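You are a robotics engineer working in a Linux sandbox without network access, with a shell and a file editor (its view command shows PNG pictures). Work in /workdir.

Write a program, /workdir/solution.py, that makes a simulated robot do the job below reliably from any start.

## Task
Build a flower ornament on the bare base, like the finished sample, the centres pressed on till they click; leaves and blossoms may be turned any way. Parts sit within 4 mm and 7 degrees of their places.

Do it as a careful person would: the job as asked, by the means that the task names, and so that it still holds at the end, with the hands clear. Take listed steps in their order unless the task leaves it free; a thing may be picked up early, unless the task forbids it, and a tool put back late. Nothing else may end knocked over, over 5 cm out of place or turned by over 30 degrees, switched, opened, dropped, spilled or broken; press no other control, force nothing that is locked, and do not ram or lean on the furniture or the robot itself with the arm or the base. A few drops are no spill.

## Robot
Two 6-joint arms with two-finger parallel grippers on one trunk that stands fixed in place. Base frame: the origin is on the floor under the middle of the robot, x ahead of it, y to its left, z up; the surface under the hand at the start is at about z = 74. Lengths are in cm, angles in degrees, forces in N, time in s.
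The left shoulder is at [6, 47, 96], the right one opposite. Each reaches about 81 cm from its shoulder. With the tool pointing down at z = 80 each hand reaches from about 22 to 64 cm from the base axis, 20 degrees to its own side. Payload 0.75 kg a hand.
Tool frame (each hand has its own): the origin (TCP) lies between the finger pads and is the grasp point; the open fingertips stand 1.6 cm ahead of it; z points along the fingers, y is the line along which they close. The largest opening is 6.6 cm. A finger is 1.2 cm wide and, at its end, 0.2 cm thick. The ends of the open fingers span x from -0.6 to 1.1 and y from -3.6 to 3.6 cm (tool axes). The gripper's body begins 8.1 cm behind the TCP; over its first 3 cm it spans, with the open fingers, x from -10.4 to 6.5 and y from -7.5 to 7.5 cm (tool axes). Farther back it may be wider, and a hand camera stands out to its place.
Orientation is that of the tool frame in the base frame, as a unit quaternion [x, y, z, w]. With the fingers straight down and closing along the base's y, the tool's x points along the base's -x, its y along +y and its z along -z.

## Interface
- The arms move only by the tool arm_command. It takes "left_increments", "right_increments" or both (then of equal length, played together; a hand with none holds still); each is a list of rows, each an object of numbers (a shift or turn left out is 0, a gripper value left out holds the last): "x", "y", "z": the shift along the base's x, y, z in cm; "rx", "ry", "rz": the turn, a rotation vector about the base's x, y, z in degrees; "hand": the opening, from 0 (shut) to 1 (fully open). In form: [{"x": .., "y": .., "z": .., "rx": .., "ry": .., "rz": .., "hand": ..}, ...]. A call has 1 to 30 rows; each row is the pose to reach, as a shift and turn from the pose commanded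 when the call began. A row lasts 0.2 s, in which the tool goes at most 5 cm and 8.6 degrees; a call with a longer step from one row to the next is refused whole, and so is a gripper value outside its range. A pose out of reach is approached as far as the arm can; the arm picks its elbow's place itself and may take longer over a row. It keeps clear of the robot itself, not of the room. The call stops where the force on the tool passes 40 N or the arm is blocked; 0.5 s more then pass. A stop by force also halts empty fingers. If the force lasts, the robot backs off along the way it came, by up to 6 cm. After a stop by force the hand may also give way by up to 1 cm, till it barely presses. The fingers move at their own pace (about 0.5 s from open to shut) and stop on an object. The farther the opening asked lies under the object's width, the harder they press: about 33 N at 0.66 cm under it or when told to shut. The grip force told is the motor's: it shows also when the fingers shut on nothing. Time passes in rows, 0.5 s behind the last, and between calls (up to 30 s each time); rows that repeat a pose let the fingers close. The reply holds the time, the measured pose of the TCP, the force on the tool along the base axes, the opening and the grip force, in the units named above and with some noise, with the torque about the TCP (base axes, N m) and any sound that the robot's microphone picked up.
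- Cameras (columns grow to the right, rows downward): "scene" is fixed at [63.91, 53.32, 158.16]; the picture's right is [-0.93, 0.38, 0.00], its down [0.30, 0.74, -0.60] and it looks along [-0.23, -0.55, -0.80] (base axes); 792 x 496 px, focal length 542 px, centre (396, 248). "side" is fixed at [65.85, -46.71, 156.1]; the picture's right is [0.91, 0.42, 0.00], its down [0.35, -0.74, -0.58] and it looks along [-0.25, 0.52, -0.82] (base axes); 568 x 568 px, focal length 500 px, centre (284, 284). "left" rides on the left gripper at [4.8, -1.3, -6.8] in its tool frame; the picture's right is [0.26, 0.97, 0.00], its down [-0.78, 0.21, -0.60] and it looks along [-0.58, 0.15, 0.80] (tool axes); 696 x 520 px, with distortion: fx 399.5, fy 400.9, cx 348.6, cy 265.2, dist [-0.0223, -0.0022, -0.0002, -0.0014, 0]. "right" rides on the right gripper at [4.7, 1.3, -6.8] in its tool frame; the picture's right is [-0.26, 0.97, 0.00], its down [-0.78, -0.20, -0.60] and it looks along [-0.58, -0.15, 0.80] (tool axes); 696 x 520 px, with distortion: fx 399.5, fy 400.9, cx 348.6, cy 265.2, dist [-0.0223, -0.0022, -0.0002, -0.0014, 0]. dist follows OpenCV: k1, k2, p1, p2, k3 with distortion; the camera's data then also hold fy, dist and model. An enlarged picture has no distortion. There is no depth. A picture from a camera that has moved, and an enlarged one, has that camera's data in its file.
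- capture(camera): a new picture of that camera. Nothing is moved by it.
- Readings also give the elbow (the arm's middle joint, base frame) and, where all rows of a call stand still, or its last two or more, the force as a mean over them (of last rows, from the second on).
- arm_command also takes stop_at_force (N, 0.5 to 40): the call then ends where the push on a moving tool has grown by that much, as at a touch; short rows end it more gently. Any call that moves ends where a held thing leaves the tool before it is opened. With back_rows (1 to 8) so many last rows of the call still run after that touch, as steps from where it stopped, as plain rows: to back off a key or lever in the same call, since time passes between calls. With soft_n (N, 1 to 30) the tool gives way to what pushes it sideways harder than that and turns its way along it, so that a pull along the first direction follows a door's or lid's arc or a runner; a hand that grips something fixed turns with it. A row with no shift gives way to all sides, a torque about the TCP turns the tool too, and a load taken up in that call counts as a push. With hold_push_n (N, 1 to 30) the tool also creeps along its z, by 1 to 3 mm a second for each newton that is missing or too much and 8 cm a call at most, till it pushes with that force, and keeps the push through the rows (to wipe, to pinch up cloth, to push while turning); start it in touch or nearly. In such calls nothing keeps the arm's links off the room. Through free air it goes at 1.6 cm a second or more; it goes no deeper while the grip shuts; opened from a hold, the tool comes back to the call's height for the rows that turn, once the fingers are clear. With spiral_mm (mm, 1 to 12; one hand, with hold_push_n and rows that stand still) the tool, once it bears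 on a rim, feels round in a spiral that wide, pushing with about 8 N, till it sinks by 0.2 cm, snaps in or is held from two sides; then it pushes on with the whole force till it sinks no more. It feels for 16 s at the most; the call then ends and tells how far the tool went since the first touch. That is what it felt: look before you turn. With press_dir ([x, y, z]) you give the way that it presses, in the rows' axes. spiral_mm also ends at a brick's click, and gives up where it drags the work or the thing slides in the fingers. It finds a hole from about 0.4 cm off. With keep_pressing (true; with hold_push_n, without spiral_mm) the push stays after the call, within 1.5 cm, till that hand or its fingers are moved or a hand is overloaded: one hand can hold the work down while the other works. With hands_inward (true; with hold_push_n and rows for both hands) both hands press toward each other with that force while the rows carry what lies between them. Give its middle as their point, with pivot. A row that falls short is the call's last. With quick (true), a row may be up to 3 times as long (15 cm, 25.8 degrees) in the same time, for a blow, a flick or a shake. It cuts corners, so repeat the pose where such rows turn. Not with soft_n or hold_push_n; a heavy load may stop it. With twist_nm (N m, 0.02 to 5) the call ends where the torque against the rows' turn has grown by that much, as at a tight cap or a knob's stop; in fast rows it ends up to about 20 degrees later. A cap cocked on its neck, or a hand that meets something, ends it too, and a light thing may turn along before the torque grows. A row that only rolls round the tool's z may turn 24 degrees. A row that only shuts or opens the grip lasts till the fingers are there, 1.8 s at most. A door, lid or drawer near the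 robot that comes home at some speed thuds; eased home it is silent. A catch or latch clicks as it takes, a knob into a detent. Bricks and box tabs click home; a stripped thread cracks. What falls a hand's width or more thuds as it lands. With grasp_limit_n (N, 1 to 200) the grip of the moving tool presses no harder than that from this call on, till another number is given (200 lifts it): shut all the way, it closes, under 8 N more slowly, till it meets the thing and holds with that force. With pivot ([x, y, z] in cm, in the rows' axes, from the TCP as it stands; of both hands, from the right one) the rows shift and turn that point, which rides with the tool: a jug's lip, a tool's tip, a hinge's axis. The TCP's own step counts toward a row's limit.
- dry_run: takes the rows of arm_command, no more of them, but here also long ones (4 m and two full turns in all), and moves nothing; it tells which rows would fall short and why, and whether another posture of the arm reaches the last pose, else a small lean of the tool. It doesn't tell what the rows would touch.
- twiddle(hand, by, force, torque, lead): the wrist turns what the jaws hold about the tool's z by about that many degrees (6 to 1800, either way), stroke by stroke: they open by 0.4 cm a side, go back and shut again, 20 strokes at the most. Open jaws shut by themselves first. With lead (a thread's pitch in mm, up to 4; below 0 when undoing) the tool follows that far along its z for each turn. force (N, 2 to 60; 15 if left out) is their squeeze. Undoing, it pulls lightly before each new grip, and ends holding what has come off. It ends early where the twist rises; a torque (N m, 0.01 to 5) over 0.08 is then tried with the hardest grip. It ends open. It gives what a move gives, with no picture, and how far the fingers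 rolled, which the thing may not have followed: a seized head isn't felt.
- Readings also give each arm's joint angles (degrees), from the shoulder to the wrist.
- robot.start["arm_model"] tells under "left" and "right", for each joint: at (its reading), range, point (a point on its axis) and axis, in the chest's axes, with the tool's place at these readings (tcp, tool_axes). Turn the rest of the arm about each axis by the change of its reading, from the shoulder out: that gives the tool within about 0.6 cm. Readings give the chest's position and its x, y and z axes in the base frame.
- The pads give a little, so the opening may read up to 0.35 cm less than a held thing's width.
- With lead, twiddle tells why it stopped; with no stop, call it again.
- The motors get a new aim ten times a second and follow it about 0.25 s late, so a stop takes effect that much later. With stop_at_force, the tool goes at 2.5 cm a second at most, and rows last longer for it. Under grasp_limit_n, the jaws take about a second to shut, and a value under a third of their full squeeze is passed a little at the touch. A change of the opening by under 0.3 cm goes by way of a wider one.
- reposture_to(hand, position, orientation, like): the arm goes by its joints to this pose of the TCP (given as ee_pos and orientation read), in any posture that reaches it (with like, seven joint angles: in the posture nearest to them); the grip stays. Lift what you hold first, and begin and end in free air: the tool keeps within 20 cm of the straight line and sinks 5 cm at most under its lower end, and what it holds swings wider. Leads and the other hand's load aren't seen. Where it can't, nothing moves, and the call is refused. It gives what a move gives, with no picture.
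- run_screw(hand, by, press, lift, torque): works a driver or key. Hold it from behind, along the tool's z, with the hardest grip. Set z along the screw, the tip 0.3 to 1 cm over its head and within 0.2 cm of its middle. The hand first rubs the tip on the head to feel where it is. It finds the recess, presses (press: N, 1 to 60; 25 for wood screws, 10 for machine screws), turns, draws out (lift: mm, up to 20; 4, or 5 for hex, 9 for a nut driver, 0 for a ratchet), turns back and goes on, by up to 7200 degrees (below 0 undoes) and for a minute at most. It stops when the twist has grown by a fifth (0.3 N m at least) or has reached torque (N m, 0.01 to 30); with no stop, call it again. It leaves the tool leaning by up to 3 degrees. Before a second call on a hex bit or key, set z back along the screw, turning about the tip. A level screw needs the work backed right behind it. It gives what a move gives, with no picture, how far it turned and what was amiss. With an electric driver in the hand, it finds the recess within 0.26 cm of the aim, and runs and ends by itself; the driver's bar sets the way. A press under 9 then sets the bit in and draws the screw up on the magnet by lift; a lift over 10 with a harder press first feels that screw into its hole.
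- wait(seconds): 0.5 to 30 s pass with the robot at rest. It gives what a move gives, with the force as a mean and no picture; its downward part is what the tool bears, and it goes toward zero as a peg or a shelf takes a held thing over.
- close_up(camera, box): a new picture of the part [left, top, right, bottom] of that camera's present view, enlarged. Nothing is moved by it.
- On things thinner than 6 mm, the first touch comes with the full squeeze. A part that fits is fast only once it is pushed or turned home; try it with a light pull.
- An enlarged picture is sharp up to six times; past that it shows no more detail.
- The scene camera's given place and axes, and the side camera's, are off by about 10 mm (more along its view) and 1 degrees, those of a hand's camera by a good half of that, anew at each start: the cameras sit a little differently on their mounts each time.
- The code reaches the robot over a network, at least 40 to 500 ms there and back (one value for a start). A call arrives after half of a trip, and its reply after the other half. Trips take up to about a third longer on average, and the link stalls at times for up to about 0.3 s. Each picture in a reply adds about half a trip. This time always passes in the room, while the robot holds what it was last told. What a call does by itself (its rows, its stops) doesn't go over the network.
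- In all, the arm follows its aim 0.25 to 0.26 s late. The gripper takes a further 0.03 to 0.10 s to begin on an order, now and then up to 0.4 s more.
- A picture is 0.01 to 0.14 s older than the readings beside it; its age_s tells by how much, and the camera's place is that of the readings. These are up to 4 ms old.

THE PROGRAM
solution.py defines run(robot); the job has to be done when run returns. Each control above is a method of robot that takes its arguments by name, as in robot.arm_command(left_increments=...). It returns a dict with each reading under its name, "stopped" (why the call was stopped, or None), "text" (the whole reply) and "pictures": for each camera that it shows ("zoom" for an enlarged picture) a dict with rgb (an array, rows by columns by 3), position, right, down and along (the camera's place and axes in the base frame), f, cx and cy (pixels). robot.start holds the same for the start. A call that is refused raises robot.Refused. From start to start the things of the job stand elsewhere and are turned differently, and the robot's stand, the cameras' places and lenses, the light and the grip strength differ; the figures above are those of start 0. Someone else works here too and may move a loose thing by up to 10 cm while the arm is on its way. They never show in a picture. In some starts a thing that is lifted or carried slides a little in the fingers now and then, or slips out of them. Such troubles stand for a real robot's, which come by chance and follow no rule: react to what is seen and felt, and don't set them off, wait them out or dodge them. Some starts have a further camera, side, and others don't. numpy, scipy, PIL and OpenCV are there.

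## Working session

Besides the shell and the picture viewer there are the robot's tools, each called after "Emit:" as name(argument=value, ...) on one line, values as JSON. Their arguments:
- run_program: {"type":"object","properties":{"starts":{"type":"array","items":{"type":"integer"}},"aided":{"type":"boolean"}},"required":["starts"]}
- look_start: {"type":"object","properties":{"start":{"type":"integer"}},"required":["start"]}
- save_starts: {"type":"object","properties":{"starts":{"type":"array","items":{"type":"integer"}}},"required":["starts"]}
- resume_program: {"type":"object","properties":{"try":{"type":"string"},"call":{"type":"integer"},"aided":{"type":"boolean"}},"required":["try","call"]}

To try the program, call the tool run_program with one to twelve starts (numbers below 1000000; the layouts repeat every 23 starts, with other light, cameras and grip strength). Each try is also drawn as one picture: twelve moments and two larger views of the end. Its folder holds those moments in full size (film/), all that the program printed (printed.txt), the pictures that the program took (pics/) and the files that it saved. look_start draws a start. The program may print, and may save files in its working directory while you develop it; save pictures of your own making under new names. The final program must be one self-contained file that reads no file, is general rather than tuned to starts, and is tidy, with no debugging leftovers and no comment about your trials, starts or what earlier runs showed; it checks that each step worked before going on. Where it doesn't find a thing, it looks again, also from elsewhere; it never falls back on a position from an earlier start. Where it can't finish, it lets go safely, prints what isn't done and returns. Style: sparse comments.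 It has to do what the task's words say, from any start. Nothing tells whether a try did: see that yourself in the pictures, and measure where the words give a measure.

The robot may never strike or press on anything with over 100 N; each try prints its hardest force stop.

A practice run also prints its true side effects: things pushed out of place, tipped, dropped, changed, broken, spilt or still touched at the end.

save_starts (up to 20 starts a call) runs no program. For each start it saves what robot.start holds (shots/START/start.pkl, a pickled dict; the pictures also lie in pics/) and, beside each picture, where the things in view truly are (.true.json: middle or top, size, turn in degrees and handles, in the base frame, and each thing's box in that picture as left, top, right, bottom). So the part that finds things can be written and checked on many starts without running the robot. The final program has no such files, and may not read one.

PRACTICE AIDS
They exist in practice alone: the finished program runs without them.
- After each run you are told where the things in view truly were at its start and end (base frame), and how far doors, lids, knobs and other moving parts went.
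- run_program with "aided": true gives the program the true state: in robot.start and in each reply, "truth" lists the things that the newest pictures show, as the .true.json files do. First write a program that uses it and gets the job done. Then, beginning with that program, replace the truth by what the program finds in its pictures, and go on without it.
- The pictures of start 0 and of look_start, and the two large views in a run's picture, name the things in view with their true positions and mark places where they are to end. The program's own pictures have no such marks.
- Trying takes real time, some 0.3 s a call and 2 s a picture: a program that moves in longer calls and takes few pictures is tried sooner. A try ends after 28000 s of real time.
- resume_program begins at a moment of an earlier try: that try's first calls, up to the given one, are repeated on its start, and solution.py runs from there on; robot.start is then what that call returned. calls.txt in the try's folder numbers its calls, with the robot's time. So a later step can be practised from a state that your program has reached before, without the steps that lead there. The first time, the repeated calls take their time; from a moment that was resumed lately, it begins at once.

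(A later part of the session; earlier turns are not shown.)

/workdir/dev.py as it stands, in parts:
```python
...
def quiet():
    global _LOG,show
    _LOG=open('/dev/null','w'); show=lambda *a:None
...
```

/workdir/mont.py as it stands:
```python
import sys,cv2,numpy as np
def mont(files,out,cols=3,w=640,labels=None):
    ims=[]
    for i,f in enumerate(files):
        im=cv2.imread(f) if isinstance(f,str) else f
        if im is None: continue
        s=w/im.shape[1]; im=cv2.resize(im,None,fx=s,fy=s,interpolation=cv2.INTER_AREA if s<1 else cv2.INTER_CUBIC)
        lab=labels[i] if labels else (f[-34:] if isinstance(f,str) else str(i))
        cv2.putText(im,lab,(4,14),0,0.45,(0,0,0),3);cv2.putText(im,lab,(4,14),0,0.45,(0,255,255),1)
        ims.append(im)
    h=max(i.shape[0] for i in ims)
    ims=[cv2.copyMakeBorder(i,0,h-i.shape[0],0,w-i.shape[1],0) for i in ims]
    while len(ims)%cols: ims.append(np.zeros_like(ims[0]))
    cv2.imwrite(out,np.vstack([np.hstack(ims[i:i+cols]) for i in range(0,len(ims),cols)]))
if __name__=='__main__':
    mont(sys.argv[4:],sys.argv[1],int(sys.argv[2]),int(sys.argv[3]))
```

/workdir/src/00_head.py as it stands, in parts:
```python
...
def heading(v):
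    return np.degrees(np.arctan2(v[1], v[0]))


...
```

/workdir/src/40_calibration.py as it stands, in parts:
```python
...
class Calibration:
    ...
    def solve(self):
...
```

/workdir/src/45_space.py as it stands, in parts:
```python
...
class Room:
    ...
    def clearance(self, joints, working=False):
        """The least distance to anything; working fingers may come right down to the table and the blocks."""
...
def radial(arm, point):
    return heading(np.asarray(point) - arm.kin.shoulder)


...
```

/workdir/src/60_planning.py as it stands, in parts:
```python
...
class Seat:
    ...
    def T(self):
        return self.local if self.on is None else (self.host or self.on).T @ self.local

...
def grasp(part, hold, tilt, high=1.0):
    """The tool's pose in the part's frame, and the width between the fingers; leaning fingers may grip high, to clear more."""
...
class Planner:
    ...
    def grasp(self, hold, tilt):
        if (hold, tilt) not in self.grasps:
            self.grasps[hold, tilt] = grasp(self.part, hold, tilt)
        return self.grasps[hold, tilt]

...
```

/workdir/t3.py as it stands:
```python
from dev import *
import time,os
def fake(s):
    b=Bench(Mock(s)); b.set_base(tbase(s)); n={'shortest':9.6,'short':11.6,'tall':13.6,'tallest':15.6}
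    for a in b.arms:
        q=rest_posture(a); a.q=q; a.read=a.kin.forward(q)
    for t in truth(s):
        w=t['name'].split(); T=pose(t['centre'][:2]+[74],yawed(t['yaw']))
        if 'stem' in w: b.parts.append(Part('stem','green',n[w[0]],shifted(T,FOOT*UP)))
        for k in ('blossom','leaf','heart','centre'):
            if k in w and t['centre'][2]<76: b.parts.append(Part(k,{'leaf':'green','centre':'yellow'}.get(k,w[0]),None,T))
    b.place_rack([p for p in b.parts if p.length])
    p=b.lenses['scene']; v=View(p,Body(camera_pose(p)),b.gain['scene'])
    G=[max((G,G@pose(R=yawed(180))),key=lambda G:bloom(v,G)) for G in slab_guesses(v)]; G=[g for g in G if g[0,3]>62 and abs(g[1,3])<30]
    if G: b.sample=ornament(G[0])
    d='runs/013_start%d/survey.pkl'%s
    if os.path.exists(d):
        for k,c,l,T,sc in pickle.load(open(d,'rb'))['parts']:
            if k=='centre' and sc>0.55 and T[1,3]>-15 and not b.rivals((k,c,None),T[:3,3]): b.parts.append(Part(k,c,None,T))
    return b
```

```bash
cd /workdir && for d in runs/026_*; do echo $d; grep -vE "register|left \[|spot|stem \[|slab|fingers" $d/log.txt | cut -c1-230 | head -40; done
```

```text
runs/026_start27
[26 39] fix [-0.13  0.36  0.01  2.34 -0.87  0.28 -0.01  0.01  0.17  0.04] [ 0.59 -0.07 -2.35] [-0.14  0.49 -0.24]
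[43 71] fix [ 0.78  0.29 -0.17 -3.69 -0.06  3.93 -0.01  0.06  0.2  -0.03] [0.12 0.12 1.37] [-0.03  0.    0.33]
[48 76] left clear 5.00 [ 83.65  36.07 101.36]
[50 97] left want 66 cmd [  8.45  64.67  39.08  -2.14 -19.28  -0.55] read [  8.7  66.2  39.   -2.4 -18.7  -0.5] true [  8.01  66.51  39.09  -0.28 -19.65   0.1 ] [-7.39  0.7   1.02] time: 97.1
[51 98] left want 68 cmd [  8.45  66.67  39.99  -2.14 -19.69  -0.55] read [  8.7  67.9  39.5  -2.4 -18.9  -0.1] true [  8.03  68.1   39.62   0.2  -19.78   0.03] [-0.37 -0.22  0.82] time: 98.5
[52 100] left want 69 cmd [  8.45  67.67  39.99  -2.54 -19.69  -0.55] read [  8.7  68.8  39.5  -2.7 -18.9  -0.5] true [  7.96  69.08  39.64  -0.91 -19.75   0.34] [-0.38  0.04  1.1 ] time: 99.8
[52 100] near
[52 100] near
[52 100] near
[52 100] near
[52 100] near
[52 100] near
[52 100] near
[52 100] near
[53 101] left want 68 cmd [  8.85  65.37  39.99  -2.14 -19.69  -0.55] read [  8.7  68.5  39.6  -2.4 -18.9  -0.2] true [  8.    68.86  39.6   -0.08 -19.86   0.26] [ 6.6  -0.99 -2.09] time: 101.2
[54 106] right clear 5.00 [ 83.65 -36.11 101.36]
[56 114] right want 66 cmd [  7.42  64.84  39.89   3.49 -20.43  -3.68] read [  7.1  65.7  40.1   2.3 -20.   -3.1] true [  7.9   65.87  40.04  -1.45 -20.06   1.04] [ 0.89 -0.06  1.21] time: 113.8
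[57 115] right want 68 cmd [  7.42  66.84  38.99   3.89 -20.03  -4.18] read [  7.1  68.1  39.3   3.7 -19.1  -3.7] true [  7.96  68.18  39.47   0.17 -19.24   0.08] [-7.06 -1.22  1.03] time: 115.1
[58 116] right want 69 cmd [  7.42  67.84  39.9    3.49 -20.43  -4.18] read [  7.2  68.7  40.5   2.8 -20.5  -3.8] true [  7.97  68.83  40.56  -0.54 -20.68  -0.18] [0.53 0.23 1.08] time: 116.5
[59 118] right want 70 cmd [  7.42  68.84  39.     3.89 -20.03  -3.68] read [  7.2  69.8  40.    4.2 -19.7  -3.9] true [  8.01  69.95  40.08   0.48 -19.86   0.01] [-6.92 -0.66  1.27] time: 117.8
[60 119] right want 71 cmd [  7.42  69.84  39.01   3.49 -20.43  -3.68] read [  7.2  70.5  40.1   3.6 -20.5  -3.8] true [  8.03  70.59  40.24  -0.09 -20.63   0.25] [-1.18 -0.1   1.57] time: 119.3
[61 120] right want 72 cmd [  7.02  70.84  39.01   3.89 -20.03  -4.18] read [  7.2  70.5  40.6   3.8 -20.4  -3.8] true [  8.    70.65  40.76  -0.17 -20.66   0.51] [1.  1.1 1.7] time: 120.2
[62 121] right want 73 cmd [  7.02  71.85  39.01   3.89 -20.03  -4.18] read [  7.2  70.6  41.9   3.9 -20.5  -4.2] true [  8.09  70.77  41.9    0.77 -20.77  -0.67] [ 2.1  0.4 -0.1] time: 121.3
[63 122] right want 74 cmd [  7.02  72.85  39.02   3.49 -20.03  -3.68] read [  7.3  70.6  42.    2.9 -21.   -3.5] true [  8.08  70.61  42.25  -0.49 -21.1    0.25] [1.4 0.8 0.4] time: 122.4
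[64 123] right want 75 cmd [  7.02  73.85  39.02   3.89 -20.03  -4.18] read [  7.3  70.6  43.3   3.1 -21.4  -3.5] true [  8.06  70.81  43.32  -0.37 -21.56   0.29] [0.8 1.1 1.1] time: 123.3
[65 124] right want 72 cmd [  7.02  70.84  39.01   3.89 -20.03  -4.18] read [  7.2  70.6  43.5   3.  -21.1  -3.4] true [  8.04  70.76  43.54  -0.58 -21.16   0.44] [-3.5 -0.6  0.8] time: 124.3
[66 126] right want 70 cmd [  7.02  67.54  39.     3.89 -20.03  -4.18] read [  7.2  69.1  42.9   4.5 -21.   -4.5] true [  8.02  69.33  42.85   0.69 -21.12  -0.4 ] [ 1.04 -0.43 -1.63] time: 125.8
[67 127] right want 68 cmd [  7.02  65.54  38.99   3.49 -20.03  -3.68] read [  7.2  67.8  39.6   3.2 -19.3  -3.8] true [  7.98  67.9   39.84  -0.79 -19.55   0.49] [ 0.13  0.3  -1.97] time: 127.2
[68 132] tilt 46 1.30 [58.66 -0.56 77.5 ] [53.06 -8.01 78.89]
[71 140] gap want 0.80 is 0.75 tip 1.91 [-4.08 -2.63  1.87]
[72 142] gap want 0.65 is 0.61 tip 1.74 [ 3.82  2.75 -0.42]
[73 143] gap want 0.50 is 0.56 tip 1.73 [3.21 2.   1.25]
[74 144] gap want 0.35 is 0.56 tip 1.69 [-3.96 -2.98  2.81]
[75 146] gap want 0.20 is 0.46 tip 1.68 [ 0.98 -0.92  3.56]
[76 148] gap want 0.05 is 0.43 tip 1.66 [1.65 0.1  6.42]
[77 149] gap want -0.10 is 0.38 tip 1.63 [2.41 0.55 7.85]
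[78 151] gap want -0.25 is 0.36 tip 1.59 [-2.29 -3.81  8.1 ]
[79 153] gap want -0.40 is 0.21 tip 1.55 [ 3.7   0.13 11.67]
[80 155] gap want -0.55 is 0.23 tip 1.51 [-0.2  -1.82 12.27]
[81 157] gap want -0.70 is 0.12 tip 1.48 [ 1.66 -0.61 16.3 ]
runs/026_start3
[25 34] fix [ 0.02 -0.14  0.31 -0.5   2.46 -0.93  0.01 -0.01  0.08  0.06] [ 0.09 -0.19 -1.21] [ 0.01  0.01 -0.07]
[42 66] fix [ 0.42 -0.08  0.51  1.43 -2.01 -0.65 -0.01 -0.    0.02 -0.02] [ 0.81 -0.01  0.26] [-0.2   0.01 -0.37]
[95 153] left clear 5.00 [ 83.62  36.1  101.38]
[97 160] left want 66 cmd [  8.93  65.12  39.56   0.29 -23.01   1.3 ] read [  8.7  66.3  39.7   0.2 -22.6   1.2] true [  7.96  66.31  39.85  -0.29 -20.17   0.12] [-1.48  0.01  0.88] time: 160.3
[98 162] left want 68 cmd [  8.93  67.12  39.56   0.69 -22.61   0.8 ] read [  8.7  67.8  40.3   0.7 -22.1   0.9] true [  8.    67.73  40.55   0.44 -19.78  -0.29] [-0.04  0.33  0.84] time: 161.5
[99 163] left want 69 cmd [  8.93  68.12  38.67   0.29 -23.01   1.3 ] read [  8.7  68.5  39.7  -0.3 -22.6   1.5] true [  7.98  68.43  39.98  -0.98 -20.05   0.71] [-7.61  0.79  1.46] time: 162.8
[100 164] left want 70 cmd [  8.93  69.12  39.57   0.69 -22.61   0.8 ] read [  8.8  68.6  39.6   1.1 -22.    0.3] true [  8.06  68.52  39.85   1.03 -19.53  -0.98] [-10.48   2.01   4.27] time: 164.0
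[101 165] left want 71 cmd [  8.53  70.12  39.57   0.29 -23.01   1.3 ] read [  8.8  68.7  39.6   0.2 -22.3   1.1] true [  8.05  68.64  39.77  -0.1  -19.73  -0.01] [-6.6  0.8  4.6] time: 164.9
[102 166] left want 72 cmd [  8.53  71.13  39.57   0.69 -23.01   1.3 ] read [  8.8  68.9  41.3   0.3 -22.8   1.2] true [  8.    68.93  41.46  -0.53 -20.35   0.58] [-4.5  0.8  4. ] time: 165.7
[103 167] left want 73 cmd [  8.53  72.13  38.68   0.69 -22.61   0.8 ] read [  8.8  69.   42.7   0.6 -23.3   1.2] true [  8.09  69.02  42.88   0.58 -20.73  -0.21] [-3.9  0.6  3.7] time: 166.6
[104 167] left want 74 cmd [  8.53  73.13  38.68   0.29 -22.61   1.3 ] read [  8.8  69.1  42.9   0.6 -23.7   1.2] true [  8.05  69.07  43.06   0.24 -21.12   0.01] [-3.7  1.3  5.2] time: 167.4
[105 168] left want 75 cmd [  8.53  74.13  38.68   0.29 -22.61   1.3 ] read [  8.8  69.2  44.    0.8 -24.    0.9] true [  8.04  69.11  44.3    0.36 -21.59  -0.11] [-4.3  1.   2.8] time: 168.3
[106 169] left want 72 cmd [  8.53  71.13  38.67   0.29 -22.61   1.3 ] read [  8.8  69.1  44.1   1.  -24.1   0.8] true [  8.08  69.04  44.41   0.91 -21.55  -0.6 ] [-7.7  1.2  3.9] time: 169.1
[107 170] left want 70 cmd [  8.53  69.12  38.67   0.29 -22.61   1.3 ] read [  8.8  68.8  42.2  -0.6 -23.4   1.5] true [  8.03  68.78  42.51  -1.07 -20.96   0.52] [-11.8    1.42   4.35] time: 170.4
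[108 172] left want 68 cmd [  8.53  65.82  38.66   0.69 -22.61   0.8 ] read [  8.8  68.4  39.1   1.3 -22.1   0.2] true [  8.01  68.31  39.41   0.42 -19.62  -0.47] [-7.86  1.55  1.55] time: 171.8
[109 177] right clear 5.00 [ 83.62 -36.08 101.38]
[111 184] right want 66 cmd [  7.38  65.15  38.56  -1.23 -18.09   0.4 ] read [  7.6  66.1  39.3  -0.7 -17.4  -0.3] true [  8.02  66.01  39.69   1.03 -19.36  -1.13] [-6.09 -0.83  0.81] time: 184.1
[112 185] right want 68 cmd [  7.38  67.15  39.46  -1.63 -18.49   0.9 ] read [  7.6  68.3  39.4  -2.5 -18.3   1.9] true [  8.01  68.21  39.76  -1.03 -20.29   1.24] [-0.38  0.    0.75] time: 185.3
[113 187] right want 69 cmd [  7.38  68.15  39.47  -1.23 -18.09   0.4 ] read [  7.6  69.1  39.8  -0.5 -17.9   0. ] true [  8.01  69.05  40.07   1.06 -19.72  -0.81] [-1.06 -0.66  0.89] time: 186.6
[114 188] right want 70 cmd [  7.38  69.15  38.57  -1.63 -18.49   0.9 ] read [  7.6  70.   39.6  -2.5 -18.3   1.5] true [  8.    69.99  39.84  -0.79 -20.33   0.55] [-6.53 -0.71  1.96] time: 187.8
[115 189] right want 71 cmd [  7.38  70.15  39.47  -1.23 -18.09   0.4 ] read [  7.6  70.3  40.8  -1.1 -18.3   0.4] true [  7.96  70.25  41.11   0.18 -20.25   0.05] [ 0.37 -0.6   0.82] time: 189.1
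[116 190] right want 72 cmd [  7.78  71.16  38.57  -1.63 -18.09   0.4 ] read [  7.6  70.4  40.8  -1.1 -18.3   0.4] true [  7.98  70.27  41.15   0.47 -20.31  -0.3 ] [ 0.8 -0.3 -0.1] time: 189.9
[117 191] right want 73 cmd [  7.78  72.16  38.58  -1.63 -18.09   0.9 ] read [  7.6  70.6  41.5  -1.2 -18.3   0.4] true [  7.99  70.42  41.89   0.53 -20.22  -0.46] [ 1.8  0.3 -0.1] time: 190.8
[118 192] right want 74 cmd [  7.78  73.16  38.58  -1.63 -18.09   0.9 ] read [  7.6  70.5  42.3  -1.4 -18.8   0.5] true [  7.95  70.49  42.68  -0.03 -20.9   -0.09] [0.8 0.2 1.6] time: 191.6
[119 192] right want 75 cmd [  7.78  74.16  38.58  -1.23 -18.09   0.9 ] read [  7.6  70.5  43.2  -1.6 -19.4   0.8] true [  7.99  70.43  43.59   0.08 -21.43  -0.01] [1.5 1.  0.3] time: 192.5
[120 193] right want 72 cmd [  7.78  71.16  38.57  -1.63 -18.09   0.9 ] read [  7.6  70.5  43.2  -1.6 -19.4   0.9] true [  7.96  70.42  43.63  -0.24 -21.38   0.21] [0.6 0.7 0.6] time: 193.4
[121 195] right want 70 cmd [  7.78  67.85  38.57  -1.23 -18.09   0.4 ] read [  7.6  70.5  40.1  -0.7 -17.7  -0.1] true [  7.99  70.48  40.51   1.03 -19.78  -0.98] [-0.2  -0.39 -1.46] time: 194.8
[122 196] right want 68 cmd [  7.78  65.85  38.56  -1.63 -18.49   0.9 ] read [  7.6  67.7  40.1  -2.  -18.4   1. ] true [  7.97  67.61  40.45  -0.61 -20.35   0.51] [ 1.01  0.13 -1.48] time: 196.5
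[123 202] tilt 46 1.30 [63.2  -5.19 77.5 ] [53.97 -6.46 78.89]
[126 209] gap want 0.80 is 0.90 tip 2.08 [-3.39 -3.17  2.34]
[127 211] gap want 0.65 is 0.75 tip 1.97 [ 7.08  4.75 -0.55]
[128 212] gap want 0.50 is 0.81 tip 1.96 [3.   0.44 4.47]
[129 213] gap want 0.35 is 0.74 tip 1.97 [ 0.15 -0.5   7.13]
[130 215] gap want 0.20 is 0.75 tip 1.98 [-3.04 -4.82 10.02]
[131 217] gap want 0.05 is 0.75 tip 1.96 [-4.5  -5.84 12.53]
[132 219] gap want -0.10 is 0.58 tip 1.88 [-6.5  -6.58 12.83]
[133 220] gap want -0.25 is 0.58 tip 1.87 [-1.56 -4.48 16.43]
[134 222] gap want -0.40 is 0.54 tip 1.88 [-2.06 -3.75 19.12]
[135 224] gap want -0.55 is 0.60 tip 1.88 [-3.37 -5.59 21.86]
[136 227] gap want -0.70 is 0.51 tip 1.87 [-7.1  -8.52 26.69]
runs/026_start45
[33 44] fix [ 0.16 -0.18  0.39 -1.65 -1.6   0.91  0.03  0.01  0.11  0.04] [-0.54  0.71  0.49] [0.27 0.24 0.27]
[50 74] fix [ 0.77  0.51 -0.6  -1.31 -1.15 -3.91  0.01 -0.04  0.25  0.11] [ 0.1  -0.22 -1.02] [-0.41  0.16  0.  ]
[53 79] left clear 5.00 [ 83.66  36.08 101.36]
[55 99] left want 66 cmd [  8.08  64.87  38.65   1.45 -18.95  -0.68] read [  7.8  66.1  39.3   0.9 -19.   -0.2] true [  7.91  66.23  39.76  -0.35 -20.55   0.35] [-5.92  0.6   1.16] time: 99.1
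[56 100] left want 68 cmd [  8.08  66.87  39.55   1.85 -18.55  -1.18] read [  7.8  67.9  39.5   1.2 -17.8  -0.7] true [  7.88  67.93  40.08  -0.87 -19.64   0.71] [0.18 0.13 0.89] time: 100.3
[57 102] left want 69 cmd [  8.08  67.87  38.66   1.85 -18.95  -1.18] read [  7.9  69.2  39.1   2.5 -18.1  -1.6] true [  8.    69.26  39.59   0.52 -19.71  -0.22] [-5.59  1.24  1.62] time: 101.5
[58 103] left want 70 cmd [  8.08  68.87  39.56   1.45 -18.95  -0.68] read [  7.9  70.1  39.2   1.8 -18.3  -1.2] true [  8.05  70.19  39.74   0.11 -20.03  -0.26] [-0.06 -0.12  1.12] time: 102.7
[59 104] left want 71 cmd [  7.68  69.87  39.56   1.45 -18.55  -0.68] read [  7.9  70.4  40.4   1.5 -18.3  -1. ] true [  8.07  70.42  40.96   0.12 -19.94  -0.16] [0.93 0.06 0.7 ] time: 103.9
[60 105] left want 72 cmd [  7.68  70.87  38.66   1.45 -18.95  -0.68] read [  7.9  70.4  40.4   1.5 -18.3  -1. ] true [  8.08  70.44  41.     0.12 -20.    -0.16] [1.  0.3 1.8] time: 104.7
[61 106] left want 73 cmd [  7.68  71.87  38.67   1.45 -18.95  -0.68] read [  7.9  70.4  41.8   0.7 -19.    0.1] true [  8.09  70.46  42.34  -0.46 -20.63   0.61] [ 1.4 -0.4  0.7] time: 105.5
[62 106] left want 74 cmd [  7.68  72.88  38.67   1.85 -18.55  -1.18] read [  7.9  70.4  42.8   1.5 -19.2  -0.6] true [  8.05  70.5   43.39  -0.1  -20.92   0.33] [ 1.1 -0.1  0.2] time: 106.3
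[63 107] left want 75 cmd [  7.68  73.88  38.67   1.85 -18.55  -1.18] read [  7.9  70.4  43.3   0.7 -19.5  -0.2] true [  8.07  70.47  43.87  -0.54 -21.18   0.43] [ 1.5 -0.9  1. ] time: 107.1
[64 108] left want 72 cmd [  7.68  70.87  38.66   1.85 -18.55  -1.18] read [  7.9  70.5  43.3   1.3 -19.5  -0.3] true [  8.    70.48  43.91  -0.5  -21.1    0.81] [-1.2  0.3  0.8] time: 107.9
[65 109] left want 70 cmd [  7.68  67.57  38.66   1.85 -18.55  -1.18] read [  7.9  70.4  40.3   1.6 -18.8  -1.2] true [  8.    70.45  40.83  -0.11 -20.47  -0.15] [-0.54 -0.08 -1.68] time: 109.3
[66 110] left want 68 cmd [  7.68  65.57  38.65   1.85 -18.55  -0.68] read [  7.9  67.9  38.9   2.8 -17.6  -1.7] true [  7.96  67.98  39.39   0.76 -19.29  -0.29] [-0.45  0.09 -1.53] time: 110.5
[67 116] right clear 5.00 [ 83.66 -36.1  101.37]
[69 123] right want 66 cmd [  7.03  64.42  40.74   1.11 -19.46   3.66] read [  7.3  65.5  40.7   1.4 -18.7   3.5] true [  8.06  65.98  40.11  -0.05 -19.75  -0.4 ] [0.17 0.39 0.7 ] time: 122.6
[70 124] right want 68 cmd [  7.03  66.42  39.84   1.51 -19.46   4.16] read [  7.3  67.6  40.3   2.3 -18.8   3.3] true [  8.05  68.21  39.51   1.01 -19.96  -0.58] [-6.31 -0.84  1.36] time: 123.8
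[71 125] right want 69 cmd [  7.03  67.42  40.74   1.11 -19.46   4.16] read [  7.3  68.5  40.8   1.1 -19.    3.7] true [  8.06  69.01  40.13  -0.15 -20.21  -0.21] [0.34 0.63 0.72] time: 125.0
[72 126] right want 70 cmd [  7.03  68.42  39.84   1.51 -19.06   4.16] read [  7.3  69.5  40.6   1.9 -18.9   3.6] true [  8.04  69.97  40.12   0.66 -20.2   -0.43] [-6.21 -0.84  1.51] time: 126.2
[73 127] right want 71 cmd [  7.03  69.42  39.84   1.11 -19.06   4.16] read [  7.2  70.5  40.4   0.2 -18.5   4.7] true [  7.98  70.98  39.78  -1.15 -19.57   0.88] [-5.76 -0.2   1.44] time: 127.4
[74 128] right want 72 cmd [  7.03  70.42  40.75   1.51 -19.46   3.66] read [  7.2  70.4  41.3   0.7 -18.8   4.6] true [  7.98  70.89  40.63  -0.76 -19.94   0.86] [0.9 0.5 0.5] time: 128.3
[75 129] right want 73 cmd [  7.43  71.43  39.85   1.51 -19.46   3.66] read [  7.2  70.5  42.    1.3 -19.7   4.3] true [  7.99  71.05  41.31   0.2  -20.86   0.29] [ 1.2 -0.3  0.5] time: 129.1
[76 130] right want 74 cmd [  7.43  72.43  39.85   1.11 -19.06   3.66] read [  7.2  70.5  43.    0.9 -19.9   4.3] true [  8.    71.01  42.32  -0.33 -21.16   0.34] [0.1 0.7 0.2] time: 129.9
[77 131] right want 75 cmd [  7.43  73.43  39.85   1.51 -19.06   3.66] read [  7.2  70.5  43.6   0.7 -20.3   4.3] true [  7.96  70.98  43.03  -0.69 -21.52   0.62] [0.4 0.2 1.7] time: 130.7
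[78 132] right want 72 cmd [  7.43  70.42  39.85   1.51 -19.06   3.66] read [  7.2  70.6  43.3   2.2 -19.4   3.1] true [  7.97  71.17  42.7    0.7  -20.56  -0.62] [-4.7  -0.79  1.19] time: 131.9
[79 133] right want 70 cmd [  7.43  67.12  39.84   1.11 -19.06   4.16] read [  7.2  70.4  40.1   1.1 -18.5   4.1] true [  7.97  70.85  39.53  -0.38 -19.69   0.37] [ 0.39 -0.23 -1.8 ] time: 133.3
[80 134] right want 68 cmd [  7.43  65.12  40.74   1.51 -19.46   3.66] read [  7.2  67.6  40.7   0.8 -18.8   4.1] true [  7.96  68.12  40.    -0.79 -20.01   0.51] [ 6.97  1.1  -1.94] time: 134.5
[81 140] tilt 46 1.30 [59.   -2.19 77.5 ] [53.25 -9.52 78.89]
[84 147] gap want 0.80 is 1.16 tip 2.23 [-3.11 -3.15  4.62]
[85 148] gap want 0.65 is 0.86 tip 2.07 [-3.04 -2.43  3.09]
[86 150] gap want 0.50 is 0.82 tip 2.07 [ 0.57 -0.03  6.15]
[87 151] gap want 0.35 is 0.81 tip 2.08 [4.31 3.63 4.62]
[88 153] gap want 0.20 is 0.84 tip 2.07 [1.87 1.57 8.08]
[89 155] gap want 0.05 is 0.75 tip 2.03 [-2.75 -2.54 12.56]
[90 156] gap want -0.10 is 0.68 tip 1.97 [-4.52 -4.13 17.31]
[91 158] gap want -0.25 is 0.53 tip 1.88 [-1.74 -3.81 17.82]
[92 160] gap want -0.40 is 0.54 tip 1.88 [-2.32 -2.88 20.61]
[93 162] gap want -0.55 is 0.53 tip 1.85 [-1.75 -2.11 22.38]
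[94 165] gap want -0.70 is 0.40 tip 1.81 [ 0.02 -1.92 25.09]
```

```bash
cd /workdir && cat > t37.py <<'E'
from t3 import *
import dev
dev.quiet()
b=fake(22)
print(b.base.T[:3,3],heading(b.base.T[:3,0]))
P=[p for p in b.parts if p.kind=='centre']
print([p.T[:2,3] for p in P])
p=[p for p in P if p.T[0,3]>63][0]
for arm in b.arms:
    room=b.room(arm,3.3,[p],alone=True); print(arm.hand)
    for tilt in range(29,56,2):
        row=[]
        for side in (-20,-10,0,10,20):
            ins,w=grasp(p,(radial(arm,p.T[:3,3])+side-heading(p.T[:3,0]),0,0),tilt); q=arm.kin.solve(p.T@ins)
            if q is None: row.append('   ----   '); continue
            row.append('sh%.1f el%.0f gap%.2f'%(np.degrees(q[1]),np.degrees(q[2]-arm.kin.kink),room.clearance(q,True)))
        print(tilt,' | '.join(row))
E
python3 t37.py
```

```text
[ 51.3 -10.5  74. ] -90.0
[array([64.3, -4.7])]
left
29    ----    |    ----    |    ----    |    ----    |    ----   
31    ----    |    ----    |    ----    |    ----    |    ----   
33    ----    |    ----    |    ----    |    ----    |    ----   
35    ----    |    ----    |    ----    |    ----    |    ----   
37    ----    |    ----    |    ----    |    ----    |    ----   
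39    ----    |    ----    |    ----    |    ----    |    ----   
41    ----    |    ----    |    ----    |    ----    |    ----   
43    ----    |    ----    |    ----    |    ----    |    ----   
45    ----    |    ----    |    ----    |    ----    |    ----   
47    ----    |    ----    |    ----    |    ----    |    ----   
49    ----    |    ----    |    ----    |    ----    |    ----   
51    ----    |    ----    |    ----    |    ----    |    ----   
53    ----    |    ----    |    ----    |    ----    |    ----   
55    ----    |    ----    |    ----    |    ----    |    ----   
right
29    ----    |    ----    |    ----    |    ----    |    ----   
31    ----    |    ----    |    ----    |    ----    |    ----   
33    ----    |    ----    |    ----    |    ----    |    ----   
35    ----    |    ----    |    ----    |    ----    |    ----   
37    ----    | sh74.6 el15 gap1.08 | sh73.2 el18 gap0.87 | sh74.6 el15 gap0.87 |    ----   
39 sh76.3 el13 gap0.88 | sh72.0 el22 gap0.83 | sh70.9 el24 gap0.57 | sh72.0 el22 gap0.54 | sh76.3 el13 gap0.81
41 sh73.6 el19 gap0.55 | sh70.1 el26 gap0.55 | sh69.2 el28 gap0.28 | sh70.1 el26 gap0.20 | sh73.6 el19 gap0.49
43 sh71.8 el24 gap0.22 | sh68.7 el30 gap0.22 | sh67.9 el32 gap0.01 | sh68.7 el30 gap-0.13 | sh71.8 el24 gap0.17
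45 sh70.4 el28 gap-0.12 | sh67.6 el34 gap-0.12 | sh66.8 el35 gap-0.22 | sh67.6 el34 gap-0.46 | sh70.4 el28 gap-0.12
47 sh69.4 el31 gap-0.46 | sh66.8 el37 gap-0.46 | sh65.9 el38 gap-0.46 | sh66.8 el37 gap-0.77 | sh69.4 el31 gap-0.38
49 sh68.6 el34 gap-0.81 | sh66.1 el39 gap-0.81 | sh65.3 el41 gap-0.81 | sh66.1 el39 gap-1.00 | sh68.6 el34 gap-0.55
51 sh68.1 el36 gap-1.15 | sh65.6 el41 gap-1.15 | sh64.8 el43 gap-1.15 | sh65.6 el41 gap-1.15 | sh68.1 el36 gap-0.58
53 sh67.7 el38 gap-1.51 | sh65.2 el43 gap-1.51 | sh64.5 el45 gap-1.51 | sh65.2 el43 gap-1.47 | sh67.7 el38 gap-0.45
55 sh67.4 el40 gap-1.86 | sh65.0 el45 gap-1.86 | sh64.3 el47 gap-1.86 | sh65.0 el45 gap-1.50 | sh67.4 el40 gap-0.34
```

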